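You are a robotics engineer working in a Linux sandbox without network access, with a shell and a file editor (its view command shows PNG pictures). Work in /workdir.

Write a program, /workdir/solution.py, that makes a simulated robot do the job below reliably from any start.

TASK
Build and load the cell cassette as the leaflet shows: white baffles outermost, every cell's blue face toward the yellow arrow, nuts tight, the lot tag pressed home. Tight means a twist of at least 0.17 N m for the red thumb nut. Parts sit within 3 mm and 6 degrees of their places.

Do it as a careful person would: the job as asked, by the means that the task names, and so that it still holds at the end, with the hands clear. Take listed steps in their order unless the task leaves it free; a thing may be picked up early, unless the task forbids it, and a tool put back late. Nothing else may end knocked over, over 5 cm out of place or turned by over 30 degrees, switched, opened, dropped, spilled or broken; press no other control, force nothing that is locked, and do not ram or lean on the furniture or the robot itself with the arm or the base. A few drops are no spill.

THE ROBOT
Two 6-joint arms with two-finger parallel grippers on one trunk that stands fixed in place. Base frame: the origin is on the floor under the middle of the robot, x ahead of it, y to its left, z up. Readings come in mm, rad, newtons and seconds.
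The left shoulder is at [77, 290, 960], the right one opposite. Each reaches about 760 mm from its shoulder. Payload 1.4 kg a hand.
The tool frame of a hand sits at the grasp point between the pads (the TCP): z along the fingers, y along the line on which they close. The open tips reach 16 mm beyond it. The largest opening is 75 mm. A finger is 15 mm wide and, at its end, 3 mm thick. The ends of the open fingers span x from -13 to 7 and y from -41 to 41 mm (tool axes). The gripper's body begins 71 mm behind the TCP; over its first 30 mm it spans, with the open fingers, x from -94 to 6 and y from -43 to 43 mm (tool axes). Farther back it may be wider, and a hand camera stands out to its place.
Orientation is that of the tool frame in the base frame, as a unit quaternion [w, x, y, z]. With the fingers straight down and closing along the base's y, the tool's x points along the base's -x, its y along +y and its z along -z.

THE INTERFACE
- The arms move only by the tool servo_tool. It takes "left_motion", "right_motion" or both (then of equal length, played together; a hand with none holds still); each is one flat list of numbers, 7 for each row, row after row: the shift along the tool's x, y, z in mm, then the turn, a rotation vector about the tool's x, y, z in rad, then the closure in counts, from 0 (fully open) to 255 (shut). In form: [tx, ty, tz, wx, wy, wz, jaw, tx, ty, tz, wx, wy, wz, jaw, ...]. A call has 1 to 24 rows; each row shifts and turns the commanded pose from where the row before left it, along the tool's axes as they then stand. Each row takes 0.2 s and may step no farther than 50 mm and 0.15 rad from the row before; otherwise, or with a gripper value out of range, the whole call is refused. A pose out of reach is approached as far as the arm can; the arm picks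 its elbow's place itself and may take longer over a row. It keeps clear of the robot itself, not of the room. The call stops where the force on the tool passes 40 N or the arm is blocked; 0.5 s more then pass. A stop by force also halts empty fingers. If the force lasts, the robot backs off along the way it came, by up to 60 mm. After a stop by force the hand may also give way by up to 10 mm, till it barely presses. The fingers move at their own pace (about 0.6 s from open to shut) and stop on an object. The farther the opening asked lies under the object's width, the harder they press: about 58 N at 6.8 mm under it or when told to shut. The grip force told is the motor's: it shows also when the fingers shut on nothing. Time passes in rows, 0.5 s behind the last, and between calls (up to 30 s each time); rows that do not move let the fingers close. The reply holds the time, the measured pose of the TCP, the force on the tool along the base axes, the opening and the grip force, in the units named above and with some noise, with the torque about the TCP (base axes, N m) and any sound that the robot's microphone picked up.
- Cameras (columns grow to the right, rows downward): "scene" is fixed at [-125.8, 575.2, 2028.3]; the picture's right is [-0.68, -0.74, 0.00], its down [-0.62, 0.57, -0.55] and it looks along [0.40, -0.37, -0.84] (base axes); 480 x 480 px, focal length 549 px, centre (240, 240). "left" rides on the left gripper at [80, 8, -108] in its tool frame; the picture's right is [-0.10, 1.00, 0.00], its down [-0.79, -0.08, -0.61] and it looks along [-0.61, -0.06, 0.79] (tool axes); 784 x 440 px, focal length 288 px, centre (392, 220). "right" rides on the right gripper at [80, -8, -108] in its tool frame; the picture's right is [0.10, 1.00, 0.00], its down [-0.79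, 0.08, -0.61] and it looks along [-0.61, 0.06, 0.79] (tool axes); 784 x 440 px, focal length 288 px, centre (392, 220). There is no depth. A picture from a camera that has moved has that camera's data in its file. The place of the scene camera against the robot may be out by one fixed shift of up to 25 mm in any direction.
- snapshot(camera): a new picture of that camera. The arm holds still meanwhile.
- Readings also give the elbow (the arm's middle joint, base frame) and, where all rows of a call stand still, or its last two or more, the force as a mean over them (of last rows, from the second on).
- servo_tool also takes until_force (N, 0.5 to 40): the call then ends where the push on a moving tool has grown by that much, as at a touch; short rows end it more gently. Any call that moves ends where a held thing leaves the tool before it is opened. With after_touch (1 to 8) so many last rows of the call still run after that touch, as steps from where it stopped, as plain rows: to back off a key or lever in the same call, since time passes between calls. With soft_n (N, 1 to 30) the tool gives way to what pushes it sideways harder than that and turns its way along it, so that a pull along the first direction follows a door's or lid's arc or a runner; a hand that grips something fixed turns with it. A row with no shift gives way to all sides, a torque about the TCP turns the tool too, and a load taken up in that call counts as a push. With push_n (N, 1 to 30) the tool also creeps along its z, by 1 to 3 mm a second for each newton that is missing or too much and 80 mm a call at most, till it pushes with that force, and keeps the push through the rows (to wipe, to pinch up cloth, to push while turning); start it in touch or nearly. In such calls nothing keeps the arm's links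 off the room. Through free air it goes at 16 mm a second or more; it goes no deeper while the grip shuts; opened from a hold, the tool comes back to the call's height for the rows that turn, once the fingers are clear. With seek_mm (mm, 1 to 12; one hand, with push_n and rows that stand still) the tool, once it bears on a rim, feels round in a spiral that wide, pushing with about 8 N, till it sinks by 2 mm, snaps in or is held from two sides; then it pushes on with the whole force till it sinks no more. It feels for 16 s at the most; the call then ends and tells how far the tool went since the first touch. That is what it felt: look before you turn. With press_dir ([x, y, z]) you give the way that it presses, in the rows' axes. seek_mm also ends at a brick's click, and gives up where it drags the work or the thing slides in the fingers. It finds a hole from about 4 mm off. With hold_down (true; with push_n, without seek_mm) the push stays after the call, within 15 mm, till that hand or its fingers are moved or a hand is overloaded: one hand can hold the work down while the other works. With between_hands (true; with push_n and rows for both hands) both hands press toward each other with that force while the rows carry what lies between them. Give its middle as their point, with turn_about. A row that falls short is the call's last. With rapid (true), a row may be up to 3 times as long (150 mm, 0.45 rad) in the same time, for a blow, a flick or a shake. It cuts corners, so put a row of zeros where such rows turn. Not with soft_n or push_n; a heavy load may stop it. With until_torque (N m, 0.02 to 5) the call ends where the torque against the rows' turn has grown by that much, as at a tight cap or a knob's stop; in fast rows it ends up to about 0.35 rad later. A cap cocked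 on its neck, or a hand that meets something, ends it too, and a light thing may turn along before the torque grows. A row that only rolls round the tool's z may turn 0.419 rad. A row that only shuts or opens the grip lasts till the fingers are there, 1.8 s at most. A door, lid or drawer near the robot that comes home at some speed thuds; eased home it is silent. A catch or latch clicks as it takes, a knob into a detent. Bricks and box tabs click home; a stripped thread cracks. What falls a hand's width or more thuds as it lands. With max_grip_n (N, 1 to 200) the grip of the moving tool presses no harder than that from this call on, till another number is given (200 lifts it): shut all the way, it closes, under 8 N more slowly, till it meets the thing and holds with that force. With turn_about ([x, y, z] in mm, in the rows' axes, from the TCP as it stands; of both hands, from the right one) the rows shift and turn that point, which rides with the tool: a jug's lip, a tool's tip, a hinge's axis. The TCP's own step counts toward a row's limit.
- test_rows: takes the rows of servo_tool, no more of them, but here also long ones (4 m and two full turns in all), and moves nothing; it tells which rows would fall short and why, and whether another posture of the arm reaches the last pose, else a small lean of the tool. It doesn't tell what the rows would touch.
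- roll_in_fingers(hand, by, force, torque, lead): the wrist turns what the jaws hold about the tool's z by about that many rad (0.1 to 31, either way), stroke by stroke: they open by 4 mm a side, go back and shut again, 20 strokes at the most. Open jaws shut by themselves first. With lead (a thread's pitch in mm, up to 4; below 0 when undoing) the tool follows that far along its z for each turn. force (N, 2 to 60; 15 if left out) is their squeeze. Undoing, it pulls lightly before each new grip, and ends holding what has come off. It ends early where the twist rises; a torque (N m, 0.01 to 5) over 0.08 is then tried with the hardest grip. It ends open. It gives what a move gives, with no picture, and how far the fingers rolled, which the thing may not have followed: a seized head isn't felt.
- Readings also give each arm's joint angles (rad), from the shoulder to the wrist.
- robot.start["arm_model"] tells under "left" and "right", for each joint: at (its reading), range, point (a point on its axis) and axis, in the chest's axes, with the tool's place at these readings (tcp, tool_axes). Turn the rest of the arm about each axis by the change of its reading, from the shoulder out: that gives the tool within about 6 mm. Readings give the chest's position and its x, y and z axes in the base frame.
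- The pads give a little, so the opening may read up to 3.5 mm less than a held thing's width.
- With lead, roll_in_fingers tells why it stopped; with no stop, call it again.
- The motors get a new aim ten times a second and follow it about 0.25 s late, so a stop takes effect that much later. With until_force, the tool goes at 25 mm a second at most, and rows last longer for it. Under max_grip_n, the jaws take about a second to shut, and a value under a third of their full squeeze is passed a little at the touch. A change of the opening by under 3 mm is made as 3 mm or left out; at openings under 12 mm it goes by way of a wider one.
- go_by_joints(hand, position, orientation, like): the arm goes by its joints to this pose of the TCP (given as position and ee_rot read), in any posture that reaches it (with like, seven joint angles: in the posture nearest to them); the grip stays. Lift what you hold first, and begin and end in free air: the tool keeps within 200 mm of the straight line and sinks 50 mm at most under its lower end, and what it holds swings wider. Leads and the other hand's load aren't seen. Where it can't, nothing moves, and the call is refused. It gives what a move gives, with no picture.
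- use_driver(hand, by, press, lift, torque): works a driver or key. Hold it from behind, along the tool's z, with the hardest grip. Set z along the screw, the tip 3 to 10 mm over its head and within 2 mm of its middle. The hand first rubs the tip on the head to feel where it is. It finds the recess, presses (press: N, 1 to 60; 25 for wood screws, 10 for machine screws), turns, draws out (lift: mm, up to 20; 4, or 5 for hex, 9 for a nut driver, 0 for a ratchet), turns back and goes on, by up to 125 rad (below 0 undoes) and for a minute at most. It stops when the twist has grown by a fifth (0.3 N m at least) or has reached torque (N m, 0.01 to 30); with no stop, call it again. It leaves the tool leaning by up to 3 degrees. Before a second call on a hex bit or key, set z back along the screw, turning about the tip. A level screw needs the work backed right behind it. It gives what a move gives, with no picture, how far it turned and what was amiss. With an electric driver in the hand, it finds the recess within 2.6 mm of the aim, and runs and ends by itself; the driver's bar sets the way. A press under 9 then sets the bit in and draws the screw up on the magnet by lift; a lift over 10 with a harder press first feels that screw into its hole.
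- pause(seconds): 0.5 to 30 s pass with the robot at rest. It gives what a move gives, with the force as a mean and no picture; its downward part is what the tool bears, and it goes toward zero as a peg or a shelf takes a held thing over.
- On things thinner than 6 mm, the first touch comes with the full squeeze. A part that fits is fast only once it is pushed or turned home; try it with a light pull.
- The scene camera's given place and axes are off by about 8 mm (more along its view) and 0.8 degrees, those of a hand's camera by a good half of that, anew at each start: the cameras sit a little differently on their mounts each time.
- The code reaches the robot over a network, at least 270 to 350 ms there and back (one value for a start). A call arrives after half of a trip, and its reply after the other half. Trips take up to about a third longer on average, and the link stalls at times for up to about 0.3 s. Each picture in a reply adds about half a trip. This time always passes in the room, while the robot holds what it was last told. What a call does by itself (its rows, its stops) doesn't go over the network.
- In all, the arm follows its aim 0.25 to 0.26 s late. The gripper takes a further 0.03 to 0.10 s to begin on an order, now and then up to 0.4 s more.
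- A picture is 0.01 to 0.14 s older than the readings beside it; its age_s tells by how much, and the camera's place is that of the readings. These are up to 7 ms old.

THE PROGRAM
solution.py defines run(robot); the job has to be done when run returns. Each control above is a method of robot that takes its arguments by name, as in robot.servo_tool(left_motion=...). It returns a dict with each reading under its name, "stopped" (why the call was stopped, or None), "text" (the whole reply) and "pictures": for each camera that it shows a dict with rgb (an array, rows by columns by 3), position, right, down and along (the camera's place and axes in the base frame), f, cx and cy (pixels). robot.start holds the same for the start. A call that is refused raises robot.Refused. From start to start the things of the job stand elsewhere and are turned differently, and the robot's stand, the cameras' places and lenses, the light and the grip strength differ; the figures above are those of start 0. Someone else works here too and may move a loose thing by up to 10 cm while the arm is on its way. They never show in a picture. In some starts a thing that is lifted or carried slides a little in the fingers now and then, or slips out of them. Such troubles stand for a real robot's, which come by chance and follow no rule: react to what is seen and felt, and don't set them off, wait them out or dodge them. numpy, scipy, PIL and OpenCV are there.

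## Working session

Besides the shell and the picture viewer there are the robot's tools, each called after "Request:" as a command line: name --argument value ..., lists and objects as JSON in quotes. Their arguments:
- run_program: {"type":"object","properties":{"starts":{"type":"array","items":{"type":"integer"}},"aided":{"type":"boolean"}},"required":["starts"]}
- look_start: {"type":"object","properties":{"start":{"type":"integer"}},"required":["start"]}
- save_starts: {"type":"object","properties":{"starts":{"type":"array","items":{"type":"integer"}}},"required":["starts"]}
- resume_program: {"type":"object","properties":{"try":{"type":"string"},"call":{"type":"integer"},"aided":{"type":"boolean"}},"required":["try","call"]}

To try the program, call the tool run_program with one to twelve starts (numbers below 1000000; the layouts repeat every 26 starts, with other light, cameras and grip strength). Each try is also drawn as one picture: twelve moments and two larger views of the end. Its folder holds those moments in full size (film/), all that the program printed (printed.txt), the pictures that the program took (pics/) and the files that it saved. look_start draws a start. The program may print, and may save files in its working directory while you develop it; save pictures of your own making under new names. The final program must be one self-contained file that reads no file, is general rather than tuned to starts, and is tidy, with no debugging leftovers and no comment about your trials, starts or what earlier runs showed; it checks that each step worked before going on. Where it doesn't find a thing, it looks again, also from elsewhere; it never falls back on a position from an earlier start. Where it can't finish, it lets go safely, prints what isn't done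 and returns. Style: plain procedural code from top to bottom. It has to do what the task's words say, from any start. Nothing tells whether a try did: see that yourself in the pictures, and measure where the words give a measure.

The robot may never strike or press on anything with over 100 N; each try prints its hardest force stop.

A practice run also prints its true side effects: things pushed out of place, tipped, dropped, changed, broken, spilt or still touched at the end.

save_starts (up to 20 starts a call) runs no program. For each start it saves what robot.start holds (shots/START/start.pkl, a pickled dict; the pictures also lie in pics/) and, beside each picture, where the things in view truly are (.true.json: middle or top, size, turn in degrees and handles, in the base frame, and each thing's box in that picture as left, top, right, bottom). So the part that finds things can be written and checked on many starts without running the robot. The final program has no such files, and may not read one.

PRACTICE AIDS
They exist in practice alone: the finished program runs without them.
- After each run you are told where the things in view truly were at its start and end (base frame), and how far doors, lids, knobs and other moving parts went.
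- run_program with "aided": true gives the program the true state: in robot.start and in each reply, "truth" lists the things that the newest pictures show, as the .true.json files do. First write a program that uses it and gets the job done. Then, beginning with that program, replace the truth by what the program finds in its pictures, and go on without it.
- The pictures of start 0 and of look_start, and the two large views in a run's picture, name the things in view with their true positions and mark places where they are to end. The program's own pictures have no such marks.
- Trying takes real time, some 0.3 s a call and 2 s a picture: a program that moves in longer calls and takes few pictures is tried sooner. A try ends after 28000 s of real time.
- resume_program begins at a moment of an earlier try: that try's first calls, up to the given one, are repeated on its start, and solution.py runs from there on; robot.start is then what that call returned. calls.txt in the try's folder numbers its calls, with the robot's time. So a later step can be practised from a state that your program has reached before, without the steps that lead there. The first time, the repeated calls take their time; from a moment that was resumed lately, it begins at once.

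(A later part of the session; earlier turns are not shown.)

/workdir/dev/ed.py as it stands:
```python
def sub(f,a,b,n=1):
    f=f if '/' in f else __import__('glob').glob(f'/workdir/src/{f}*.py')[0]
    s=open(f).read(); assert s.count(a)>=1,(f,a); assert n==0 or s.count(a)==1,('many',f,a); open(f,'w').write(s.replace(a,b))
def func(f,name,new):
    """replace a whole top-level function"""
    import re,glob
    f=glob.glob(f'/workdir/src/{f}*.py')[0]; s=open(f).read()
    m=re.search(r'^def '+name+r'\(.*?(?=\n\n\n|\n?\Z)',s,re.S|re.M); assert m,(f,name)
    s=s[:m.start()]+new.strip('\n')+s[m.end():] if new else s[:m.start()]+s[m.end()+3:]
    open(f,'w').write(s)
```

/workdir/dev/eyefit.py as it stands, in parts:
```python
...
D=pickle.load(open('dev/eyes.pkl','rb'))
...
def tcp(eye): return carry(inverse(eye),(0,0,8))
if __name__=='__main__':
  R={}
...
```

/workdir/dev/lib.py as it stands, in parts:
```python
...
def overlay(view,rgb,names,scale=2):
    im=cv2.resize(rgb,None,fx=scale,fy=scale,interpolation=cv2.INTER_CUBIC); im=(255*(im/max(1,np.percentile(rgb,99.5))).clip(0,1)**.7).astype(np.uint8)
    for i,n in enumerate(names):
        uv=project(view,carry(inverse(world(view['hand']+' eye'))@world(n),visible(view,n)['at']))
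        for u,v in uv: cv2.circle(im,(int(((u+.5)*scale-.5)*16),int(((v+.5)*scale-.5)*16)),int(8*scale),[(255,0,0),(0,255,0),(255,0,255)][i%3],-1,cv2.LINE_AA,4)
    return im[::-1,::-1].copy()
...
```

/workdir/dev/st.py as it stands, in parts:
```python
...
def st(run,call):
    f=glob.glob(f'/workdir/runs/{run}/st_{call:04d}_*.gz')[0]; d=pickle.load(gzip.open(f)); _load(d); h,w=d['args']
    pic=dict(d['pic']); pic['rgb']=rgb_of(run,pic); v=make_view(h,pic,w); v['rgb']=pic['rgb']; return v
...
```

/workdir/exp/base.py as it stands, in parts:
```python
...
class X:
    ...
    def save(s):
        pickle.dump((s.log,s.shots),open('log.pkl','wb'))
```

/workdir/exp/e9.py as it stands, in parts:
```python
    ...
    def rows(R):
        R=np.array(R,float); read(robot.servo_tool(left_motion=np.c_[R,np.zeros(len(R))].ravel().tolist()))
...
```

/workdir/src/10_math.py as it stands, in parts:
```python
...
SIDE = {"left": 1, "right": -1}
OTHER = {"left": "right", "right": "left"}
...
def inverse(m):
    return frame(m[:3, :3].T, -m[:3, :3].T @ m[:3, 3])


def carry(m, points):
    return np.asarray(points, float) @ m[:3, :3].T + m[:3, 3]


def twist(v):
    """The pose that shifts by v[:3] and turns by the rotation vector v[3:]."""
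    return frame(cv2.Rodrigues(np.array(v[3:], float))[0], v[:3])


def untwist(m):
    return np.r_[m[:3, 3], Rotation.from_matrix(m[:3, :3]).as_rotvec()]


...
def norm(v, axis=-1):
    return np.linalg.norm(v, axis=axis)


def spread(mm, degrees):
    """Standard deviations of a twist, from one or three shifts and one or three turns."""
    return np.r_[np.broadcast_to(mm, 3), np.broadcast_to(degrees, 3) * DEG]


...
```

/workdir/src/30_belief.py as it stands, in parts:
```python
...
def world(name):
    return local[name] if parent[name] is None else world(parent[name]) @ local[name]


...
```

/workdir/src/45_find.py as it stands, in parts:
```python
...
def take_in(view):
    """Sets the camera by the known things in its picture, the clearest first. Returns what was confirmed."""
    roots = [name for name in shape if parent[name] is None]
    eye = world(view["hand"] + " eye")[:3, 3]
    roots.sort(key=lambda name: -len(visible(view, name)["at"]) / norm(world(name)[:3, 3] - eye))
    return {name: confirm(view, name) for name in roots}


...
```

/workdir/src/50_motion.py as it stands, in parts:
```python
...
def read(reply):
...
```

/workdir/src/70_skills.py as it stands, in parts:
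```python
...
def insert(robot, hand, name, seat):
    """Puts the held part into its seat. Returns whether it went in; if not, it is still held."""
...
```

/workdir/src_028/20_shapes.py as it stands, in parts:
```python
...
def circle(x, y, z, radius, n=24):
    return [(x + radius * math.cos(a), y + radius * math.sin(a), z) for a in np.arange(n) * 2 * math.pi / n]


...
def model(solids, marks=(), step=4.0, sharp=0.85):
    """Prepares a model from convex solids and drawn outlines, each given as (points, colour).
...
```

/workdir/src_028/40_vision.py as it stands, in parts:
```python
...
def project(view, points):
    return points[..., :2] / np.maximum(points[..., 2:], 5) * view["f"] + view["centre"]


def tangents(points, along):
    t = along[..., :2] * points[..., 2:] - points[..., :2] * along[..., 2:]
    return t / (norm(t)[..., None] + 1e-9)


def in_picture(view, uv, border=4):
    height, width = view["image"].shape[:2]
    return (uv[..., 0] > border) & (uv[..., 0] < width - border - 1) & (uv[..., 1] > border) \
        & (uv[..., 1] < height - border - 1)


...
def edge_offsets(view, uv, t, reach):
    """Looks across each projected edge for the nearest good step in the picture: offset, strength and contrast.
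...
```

View /workdir/v/a.png

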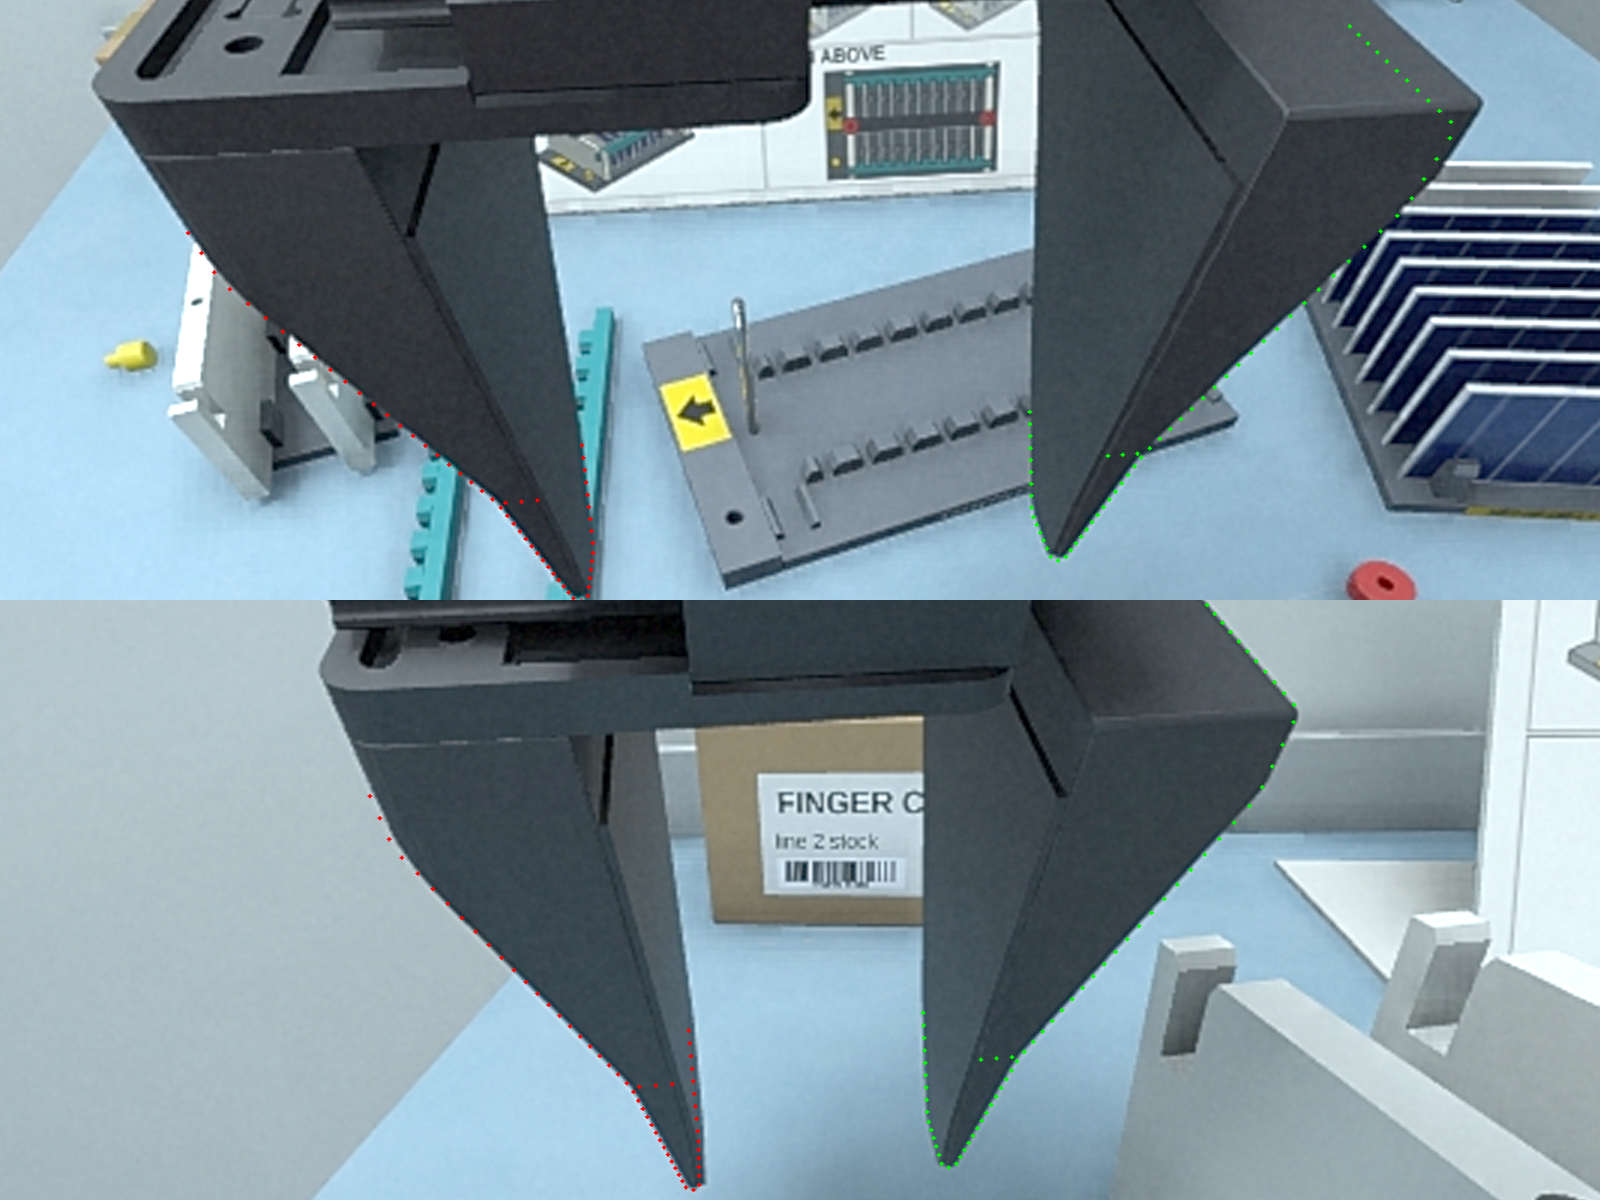

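```bash
cd /workdir && export OMP_NUM_THREADS=1 OPENBLAS_NUM_THREADS=1; cat > dev/fing2.py <<'E'
exec(open('/workdir/dev/eyefit.py').read().split("if __name__")[0])
from PIL import Image
np.set_printoptions(precision=2,suppress=True,linewidth=220)
R={**pickle.load(open('/tmp/eye0.pkl','rb')),**pickle.load(open('/tmp/eye1.pkl','rb'))}
cams={}
def lite(e):
    rgb=cv2.imdecode(e['jpg'],1); im=cv2.GaussianBlur(rgb.astype(np.float32),(0,0),.7); tab=np.percentile(im.mean(2),80)
    fl=.35*tab; sc=(1/(cv2.blur(im.mean(2),(5,5))+fl))[...,None]/4
    gx,gy=cv2.Sobel(im,cv2.CV_32F,1,0)*sc,cv2.Sobel(im,cv2.CV_32F,0,1)*sc
    return dict(image=im[150:].copy(),f=e['f'],centre=np.array([e['cx']-.5,e['cy']-150.5]),floor=fl,faint=max(.03,3*float(np.median(np.sqrt((gx**2+gy**2).sum(2))))),w=e['w'],e=e)
for (run,h),L in D.items():
    key=(int(run.split('start')[1]),h); rows,fits=R[run,h]
    if key in cams: continue
    ok=np.flatnonzero(rows[:,0]<4); k=ok[np.argsort(rows[ok,4])[len(ok)//2]]
    cams[key]=dict(M=fits[k],lm=L[0]['lm'],views=[lite(e) for e in L])
#            tip out        knuckle         shoulder        root             root far         tip far     bend          heel          tip far out
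V0=np.array([(8.2,1.8,12.7),(9.2,6.2,-15.1),(9.1,22.1,-52.8),(9.1,22.1,-61.7),(-25,22.1,-61.7),(-3,0,14.9),(-16.8,0,-.5),(-60,0,-30),(-3,2,14.9)])
E={0:[(0,1),(1,2),(2,3),(5,6),(6,7),(0,8)],1:[(0,1),(1,2),(2,3),(3,4),(5,6),(6,7),(0,8)]}
V=np.array([V0,V0]); prior=np.array([V0,V0]); sd=np.full(V.shape,2.); sd[:,[5,6,7],1]=.4; sd[:,7,[0,2]]=8
def edges(h,v,M,fi):
    s=SIDE[h]*(1,-1)[fi]; back=inverse(M); out=[]
    for a,b in E[fi]:
        if a in(5,6) and (v['w']/2-s*M[1,3])<9: continue
        if a==3 and v['w']/2+22-s*M[1,3]<15: continue
        n=max(2,int(norm(V[fi,a]-V[fi,b])/1.5)); t=(np.arange(n)+.5)/n
        if (a,b)==(2,3) and fi==0: t=t[t<.6]
        if n>6: t=t[(t*n>1)&(t*n<n-1)]
        out+=[(a,b,x,n) for x in t]
    a,b,t,n=map(np.array,zip(*out)); flip=np.array([1,s,1])
    P=(V[fi,a]*(1-t[:,None])+V[fi,b]*t[:,None]+(0,v['w']/2,0))*flip; A=(V[fi,b]-V[fi,a])*flip/n[:,None]
    return a,b,t,carry(back,P),A@back[:3,:3].T,flip,back
def show(key,k,sc=3):
    c=cams[key]; v=c['views'][k]; im=cv2.resize(cv2.imdecode(v['e']['jpg'],1)[150:],None,fx=sc,fy=sc,interpolation=cv2.INTER_CUBIC); im=(255*(im/im.max())**.6).astype(np.uint8)
    for fi in(0,1):
        for u,w in project(v,edges(key[1],v,c['M'],fi)[3]): cv2.circle(im,(int(((u+.5)*sc-.5)*16),int(((w+.5)*sc-.5)*16)),22,[(255,0,0),(0,255,0)][fi],-1,cv2.LINE_AA,4)
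    return im[::-1,::-1][150:750,376:1976]
C=list(cams.items()); NV=V.size
for it,reach in enumerate((6,5,4,3,3,2,2,1.5,1.2,1.2,1.2)):
    N=6*len(C)+NV; H=np.zeros((N,N)); g=np.zeros(N); RES={}
    for ci,((k,h),c) in enumerate(C):
        for v in c['views']:
            for fi in(0,1):
                a,b,t,P,A,flip,back=edges(h,v,c['M'],fi); uv=project(v,P); tg=tangents(P,A); ok=in_picture(v,uv,8)
                off,stn,_=edge_offsets(v,uv,tg,reach); n=np.c_[-tg[:,1],tg[:,0]]
                pull=np.c_[n,-(n*P[:,:2]).sum(1)/P[:,2]]*v['f']/P[:,2:]
                J=np.zeros((len(t),6+NV)); J[:,:6]=-np.c_[pull,np.cross(P,pull)]; pv=(pull@back[:3,:3])*flip
                for idx,wt in((a,1-t),(b,t)):
                    for d in range(3): J[np.arange(len(t)),6+(fi*9+idx)*3+d]+=pv[:,d]*wt
                w=ok*np.minimum(norm(project(v,P+A)-uv)/12,1)*np.minimum(stn/3,1)/(1+(off/(.6*reach))**2)**2/.3*(3 if v['w']>60 else 1)
                ix=np.r_[6*ci:6*ci+6,N-NV:N]; H[np.ix_(ix,ix)]+=J.T@(J*w[:,None]); g[ix]+=J.T@(w*off)
                for e in set(zip(a,b)): m=(a==e[0])&(b==e[1])&ok&(stn>2); RES.setdefault((fi,*map(int,e),v['e']['cl']),[]).extend(off[m]*flip[1])
        L=np.diag(1/spread((4,4,5),.4)**2); H[6*ci:6*ci+6,6*ci:6*ci+6]+=L; g[6*ci:6*ci+6]-=L@untwist(inverse(c['lm'])@c['M'])
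    H[-NV:,-NV:]+=np.diag(1/sd.ravel()**2); g[-NV:]-=(V-prior).ravel()/sd.ravel()**2
    if os.environ.get('TIE'):
        T=np.zeros((27,N)); T[:,-NV:-27]=np.eye(27); T[:,-27:]=-np.eye(27); wt=1/float(os.environ['TIE'])**2; H+=wt*T.T@T; g-=wt*T.T@(V[0]-V[1]).ravel()
    x=np.linalg.solve(H,g)
    for ci,(k,c) in enumerate(C): c['M']=c['M']@twist(x[6*ci:6*ci+6])
    V+=x[-NV:].reshape(V.shape); al=np.concatenate(list(RES.values())); print(np.median(abs(al)).round(2),(abs(al)<.7).mean().round(2),end=' | ')
print(); print(np.hstack(V))
for e in sorted({k[:3] for k in RES}): print(e,[(len(RES.get((*e,c),[])),round(float(np.median(RES.get((*e,c)) or [9])),2)) for c in(0,2,3,4)])
X_=np.array([untwist(inverse(c['lm'])@c['M']) for k,c in C])*(1,1,1,57,57,57); print('mean',X_.mean(0),'sd',X_.std(0))
pickle.dump((V,{k:c['M'] for k,c in C}),open('dev/fing2.pkl','wb'))
k3=[i for i,v in enumerate(cams[11,'left']['views']) if v['e']['cl']==3][0]
Image.fromarray(np.vstack([show((11,'left'),0),show((11,'left'),k3)])).save('v/a.png')
E
TIE=1 python dev/fing2.py
```

```text
1.06 0.38 | 0.76 0.46 | 0.63 0.56 | 0.61 0.58 | 0.56 0.62 | 0.52 0.64 | 0.49 0.66 | 0.47 0.68 | 0.42 0.7 | 0.35 0.74 | 0.29 0.77 | 
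[[  6.32   3.6   10.76   8.76   2.02  11.54]
 [  6.75   7.57 -12.97   9.23   6.35 -15.22]
 [  6.32  23.73 -50.96  10.    22.95 -56.53]
 [  3.34  25.76 -61.45   7.71  25.04 -63.26]
 [-25.    24.43 -63.08 -25.    25.01 -63.42]
 [ -3.61  -0.18  15.45  -3.54   0.12  15.39]
 [-17.25  -0.27   0.2  -16.87   0.15   0.05]
 [-36.81   0.9  -21.51 -36.36   1.54 -21.73]
 [  0.75   2.21  16.36   3.67   0.33  18.31]]
(0, 0, 1) [(549, 1.6), (780, -0.25), (768, -0.12), (342, 0.06)]
(0, 0, 8) [(338, 0.58), (109, -0.7), (77, -0.24), (9, 0.38)]
(0, 1, 2) [(729, 1.05), (1488, -0.12), (1433, -0.04), (677, 0.08)]
(0, 2, 3) [(74, 0.25), (178, -0.41), (180, -0.15), (81, 0.21)]
(0, 5, 6) [(0, 9.0), (176, -0.01), (437, 0.01), (240, 0.04)]
(0, 6, 7) [(0, 9.0), (268, -0.05), (701, -0.0), (450, 0.03)]
(1, 0, 1) [(1327, 0.62), (936, -0.59), (967, -0.35), (445, 0.22)]
(1, 0, 8) [(396, 0.63), (272, -0.16), (289, -0.08), (132, 0.14)]
(1, 1, 2) [(2236, 0.68), (1553, -0.46), (1588, -0.25), (729, 0.33)]
(1, 2, 3) [(216, 0.7), (216, -0.7), (221, -0.4), (109, 0.2)]
(1, 3, 4) [(174, 0.46), (938, -0.06), (947, 0.1), (468, -0.03)]
(1, 5, 6) [(0, 9.0), (619, 0.02), (647, 0.0), (291, 0.0)]
(1, 6, 7) [(50, -1.04), (953, 0.01), (995, -0.01), (462, 0.01)]
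mean [-0.6   0.01 -0.22 -0.01  0.09  0.05] sd [3.45 2.56 5.41 0.23 0.38 0.42]
```

View /workdir/v/a.png

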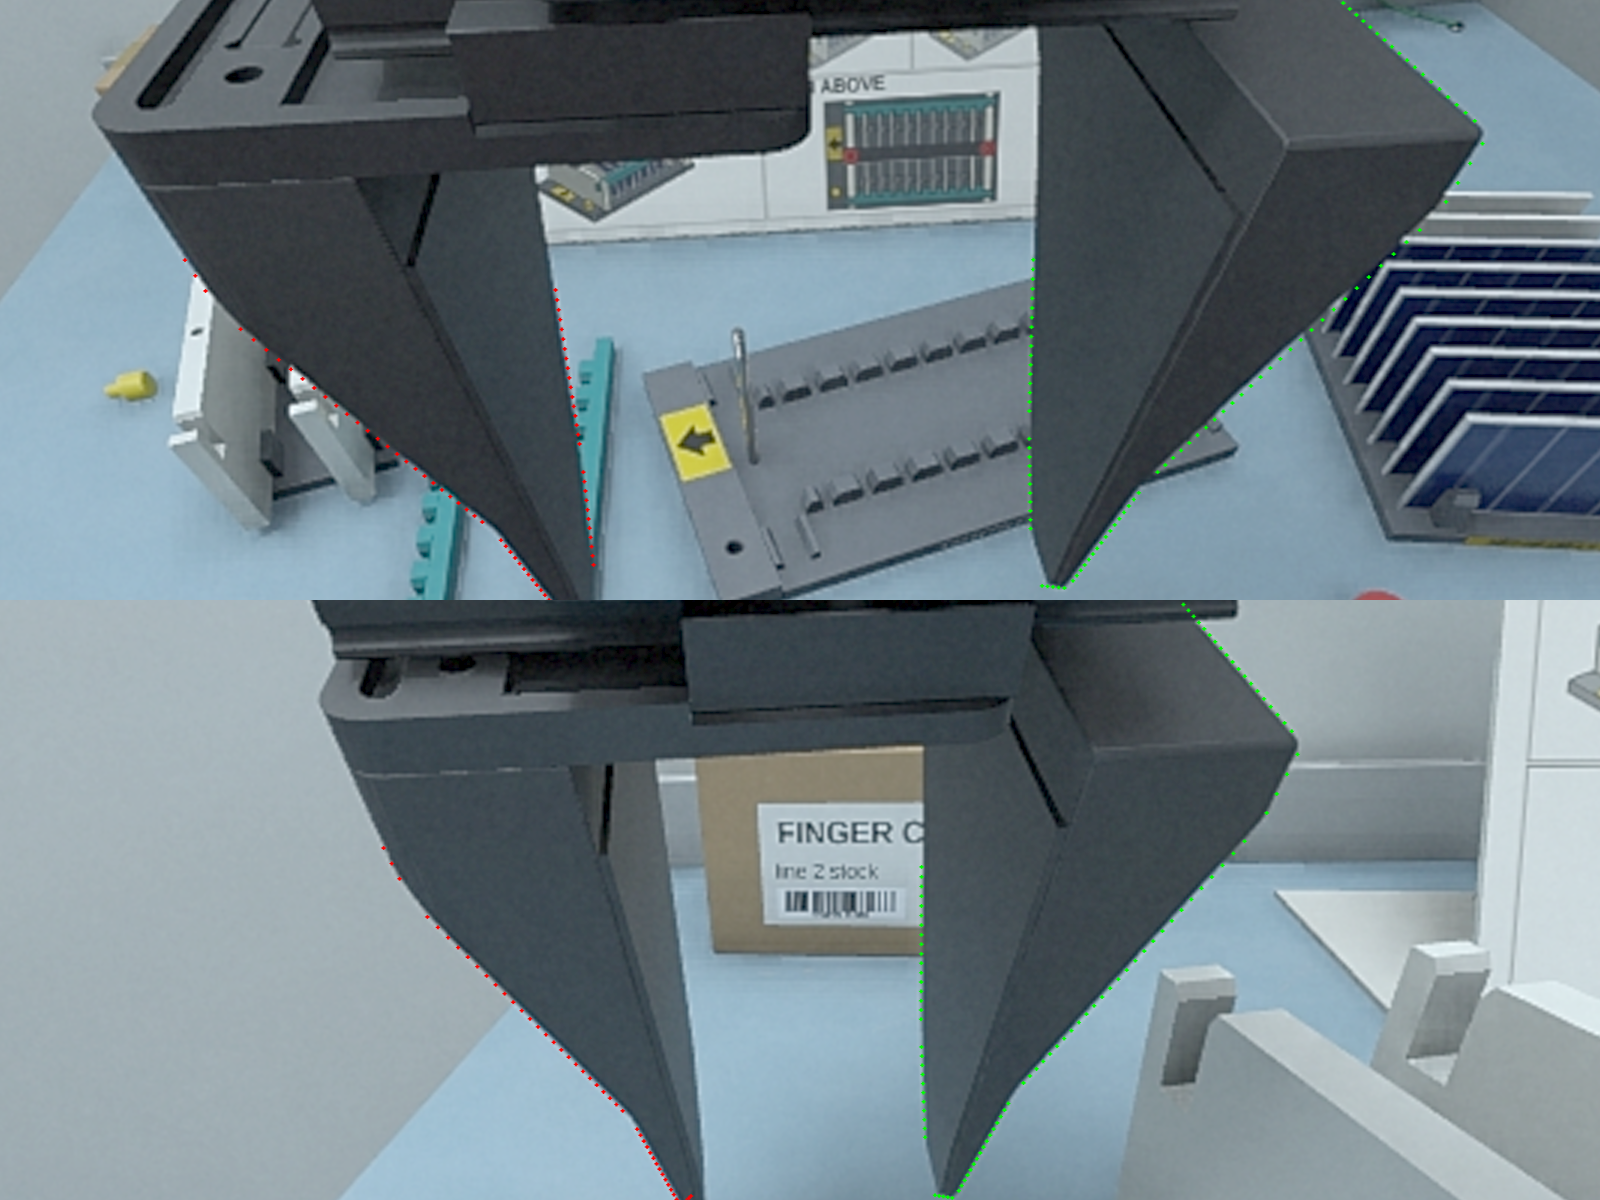

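```bash
cd /workdir && export OMP_NUM_THREADS=1 OPENBLAS_NUM_THREADS=1; sed -i "s/views=\[lite(e) for e in L\]/views=[lite(e) for e in L if e['cl']]/; s/for c in(0,2,3,4)/for c in(1,2,3,4)/; s/(6,5,4,3,3,2,2,1.5,1.2,1.2,1.2)/(6,5,4,3,3,2,2,1.5,1.5,1.2,1.2,1.2,1.2,1.2)/" dev/fing2.py; TIE=0.1 python dev/fing2.py
```

```text
1.26 0.33 | 0.43 0.62 | 0.23 0.83 | 0.19 0.83 | 0.17 0.87 | 0.16 0.89 | 0.16 0.9 | 0.16 0.91 | 0.16 0.91 | 0.15 0.91 | 0.15 0.91 | 0.15 0.91 | 0.15 0.91 | 0.15 0.92 | 
[[  7.38   1.73  19.58   7.34   1.67  19.52]
 [  7.3    7.91 -13.33   7.18   7.61 -13.46]
 [  7.78  24.61 -54.25   7.44  24.76 -55.17]
 [  7.3   23.87 -63.66   7.72  24.69 -63.75]
 [-25.    24.12 -64.16 -25.    24.12 -64.17]
 [ -3.24   0.03  15.24  -3.25  -0.04  15.25]
 [-16.62   0.04  -0.15 -16.65  -0.16  -0.13]
 [-34.91   1.3  -20.37 -34.96   1.01 -20.34]
 [  0.01  -0.57  12.4    0.01  -0.61  12.41]]
(0, 0, 1) [(703, -0.15), (1094, -0.05), (1030, 0.03), (479, 0.04)]
(0, 0, 8) [(156, 0.67), (239, 0.42), (236, 0.35), (113, 0.03)]
(0, 1, 2) [(1079, -0.09), (1610, -0.03), (1542, 0.04), (710, -0.02)]
(0, 2, 3) [(157, -0.31), (230, 0.35), (212, 0.74), (50, 1.46)]
(0, 5, 6) [(0, 9.0), (176, -0.01), (437, 0.01), (240, 0.03)]
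(0, 6, 7) [(0, 9.0), (252, -0.05), (655, 0.0), (422, -0.0)]
(1, 0, 1) [(738, -0.06), (1056, -0.01), (1102, 0.04), (512, -0.03)]
(1, 0, 8) [(171, 0.21), (235, 0.15), (259, 0.14), (112, -0.16)]
(1, 1, 2) [(1099, 0.02), (1616, 0.03), (1655, 0.05), (750, -0.05)]
(1, 2, 3) [(191, -0.35), (272, -0.23), (276, -0.12), (136, -0.08)]
(1, 3, 4) [(432, -0.12), (916, -0.01), (926, 0.15), (467, -0.04)]
(1, 5, 6) [(387, 0.06), (617, 0.02), (646, -0.01), (291, 0.01)]
(1, 6, 7) [(604, 0.03), (897, 0.03), (941, 0.0), (435, 0.02)]
mean [-0.75 -0.08 -0.66 -0.01  0.15  0.05] sd [3.33 2.59 5.33 0.24 0.35 0.3 ]
```

```bash
cd /workdir && export OMP_NUM_THREADS=1 OPENBLAS_NUM_THREADS=1; python - <<'E'
s=open('dev/fing2.py').read()
import re
s=re.sub(r"V0=np.array\(.*\n","V0=np.array([(7.3,2.9,13),(7.3,7.8,-13.4),(7.5,24.7,-54.7),(7.5,24.7,-63.7),(-25,24.1,-64.1),(-3.2,0,15.2),(-16.6,0,-.1),(-45,1.5,-31.5),(7.3,0,13)])\n",s)
s=s.replace("(6,7),(0,8)]","(6,7),(0,8),(8,5)]").replace("if a in(5,6)","if a in(5,6,8)").replace("sd[:,[5,6,7],1]=.4","sd[:,[5,6,8],1]=.1; sd[:,[0,8],0]=.1")
s=s.replace("n=max(2,int(norm(V[fi,a]-V[fi,b])/1.5)); t=(np.arange(n)+.5)/n","n=max(2,int(norm(V[fi,a]-V[fi,b])/1.5)); t=(np.arange(n)+.5)/n\n        if (a,b)==(0,8): t=np.array([.5])\n        if (a,b)==(2,3) and fi==0: continue")
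s=s.replace("[150:750,376:1976]","[230:830,376:1976]")
open('dev/fing2.py','w').write(s)
E
TIE=0.03 python dev/fing2.py
```

```text
1.07 0.36 | 0.3 0.76 | 0.2 0.84 | 0.17 0.87 | 0.16 0.88 | 0.15 0.89 | 0.14 0.89 | 0.14 0.9 | 0.13 0.91 | 0.12 0.92 | 0.12 0.92 | 0.12 0.92 | 0.12 0.92 | 0.12 0.92 | 
[[  7.29   2.98  14.3    7.29   2.99  14.3 ]
 [  7.46   7.69 -12.64   7.45   7.67 -12.64]
 [  7.66  25.14 -54.91   7.67  25.15 -54.9 ]
 [  7.24  25.38 -65.87   7.24  25.38 -65.87]
 [-24.98  25.28 -66.27 -24.98  25.28 -66.28]
 [ -3.91  -0.02  14.96  -3.91  -0.01  14.96]
 [-16.68  -0.05   0.32 -16.68  -0.05   0.32]
 [-44.97   1.87 -30.8  -44.97   1.86 -30.8 ]
 [  7.31   0.    14.85   7.3    0.01  14.85]]
(0, 0, 1) [(628, -0.11), (960, -0.04), (906, 0.04), (421, 0.02)]
(0, 0, 8) [(36, 0.01), (59, 0.07), (58, -0.01), (24, 0.05)]
(0, 1, 2) [(1116, -0.04), (1633, -0.01), (1541, 0.04), (715, -0.03)]
(0, 5, 6) [(0, 9.0), (180, 0.0), (415, 0.06), (217, 0.04)]
(0, 6, 7) [(0, 9.0), (465, -0.01), (1094, 0.05), (692, -0.0)]
(0, 8, 5) [(0, 9.0), (90, -0.0), (218, 0.08), (134, 0.02)]
(1, 0, 1) [(640, -0.03), (936, 0.01), (965, 0.04), (445, -0.03)]
(1, 0, 8) [(39, 0.01), (56, -0.06), (58, 0.02), (28, 0.01)]
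(1, 1, 2) [(1093, -0.01), (1609, -0.0), (1644, 0.02), (755, -0.05)]
(1, 2, 3) [(158, -0.11), (236, -0.03), (229, 0.06), (115, -0.0)]
(1, 3, 4) [(217, 0.16), (219, 0.16), (328, 0.48), (173, -0.01)]
(1, 5, 6) [(333, 0.03), (561, -0.0), (577, -0.01), (255, 0.04)]
(1, 6, 7) [(938, 0.01), (1472, 0.01), (1505, -0.02), (673, 0.02)]
(1, 8, 5) [(179, -0.03), (279, -0.02), (303, -0.01), (126, 0.02)]
mean [-0.9  -0.48 -0.34  0.02  0.23  0.03] sd [3.42 2.66 4.97 0.23 0.36 0.31]
```

```bash
cd /workdir && export OMP_NUM_THREADS=1 OPENBLAS_NUM_THREADS=1; cat > /tmp/e6.py <<'E'
import sys; sys.path.insert(0,'dev')
from ed import *
func('20','finger_model','''
def finger_model(k):
    """A finger whose pad lies in the plane y = 0 and whose back is on the side k."""
    tip = [(7.3, 3, 14.5), (7.3, 0, 14.8), (-3.9, 3, 14.7), (-3.9, 0, 15), (-16.7, 0, 0.3), (-16.7, 3, 0.3)]
    knuckle = [(7.4, 7.7, -12.6), (7.4, 0, -12.6), (-28.4, 0.8, -12.6)]
    root = [(7.6, 25.2, -54.9), (7.3, 25.4, -65.9), (7.3, 0, -65.9), (-57, 25.2, -66.6), (-67, 3.3, -55), (-67, 3.3, -66)]
    return model([(np.array(solid) * (1, k, 1), "dark") for solid in (tip + knuckle, knuckle + root)], step=2, sharp=-2)
''')
E
python /tmp/e6.py; grep -h 'side view' runs/028_start1/log.txt | awk '{print $1,$5,$6,$NF}' | sort -k4 -n | head -8 | tr '\n' ';'; cat > /tmp/t5.py <<'E'
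exec(open('/workdir/dev/st.py').read())
from PIL import Image
W=Image.new('RGB',(1568,1000))
L=sorted([(float(l.split()[-1]),int(l.split()[0])) for l in open('runs/028_start1/log.txt') if 'side view' in l])
for i,(d,c) in enumerate((L[0],L[3],L[6],L[9])):
    v=st('028_start1',c); take_in(v); o=OTHER[v['hand']]
    im=Image.fromarray(overlay(v,v['rgb'],[o+' finger a',o+' finger b',o+' heel a',o+' body',o+' carriage',o+' heel b']))
    u=project(v,carry(inverse(world(v['hand']+' eye'))@world(o),(-30,0,-50))); cx,cy=int(1568-2*u[0]),int(880-2*u[1])
    W.paste(im.crop((cx-280,cy-178,cx+280,cy+179)).resize((784,500)),(784*(i%2),500*(i//2)))
W.save('v/a.png')
E
python /tmp/t5.py
```

```text
694 cell 6 315.7;176 end plate 324.1;401 cell 3 329.13;366 baffle 2 333.25;663 cell 4 335.0;730 cell 5 335.15;475 cell 1 335.23;335 baffle 1 336.11;
```

View /workdir/v/a.png

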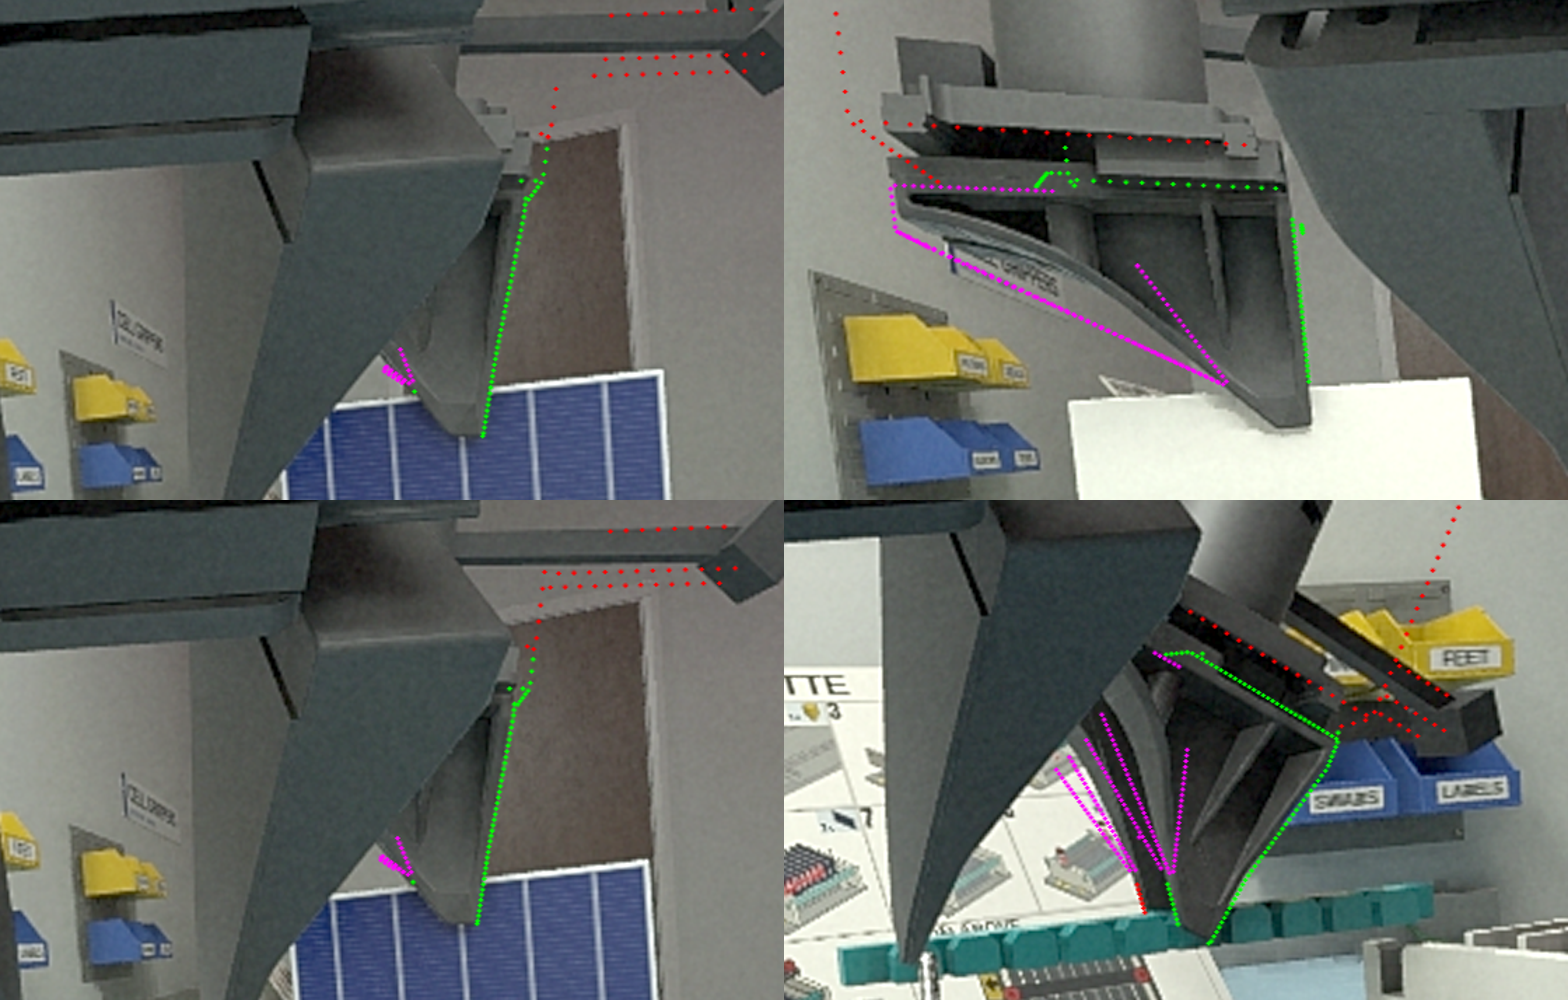

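```bash
cd /workdir && ls && wc -l src/*
```

```text
build.py
crop.py
dev
exp
fitgeo.py
geo.py
kin.py
kin0.py
lg.sh
mdl.py
mont.py
pics
ps.sh
runs
shots
solution.py
src
src_028
start0
top.py
v
z.py
   143 src/10_math.py
   139 src/20_shapes.py
   192 src/30_belief.py
   275 src/40_vision.py
   212 src/45_find.py
   258 src/50_motion.py
    99 src/55_survey.py
   333 src/60_plan.py
   379 src/70_skills.py
   277 src/75_arrange.py
   138 src/80_job.py
  2445 total
```

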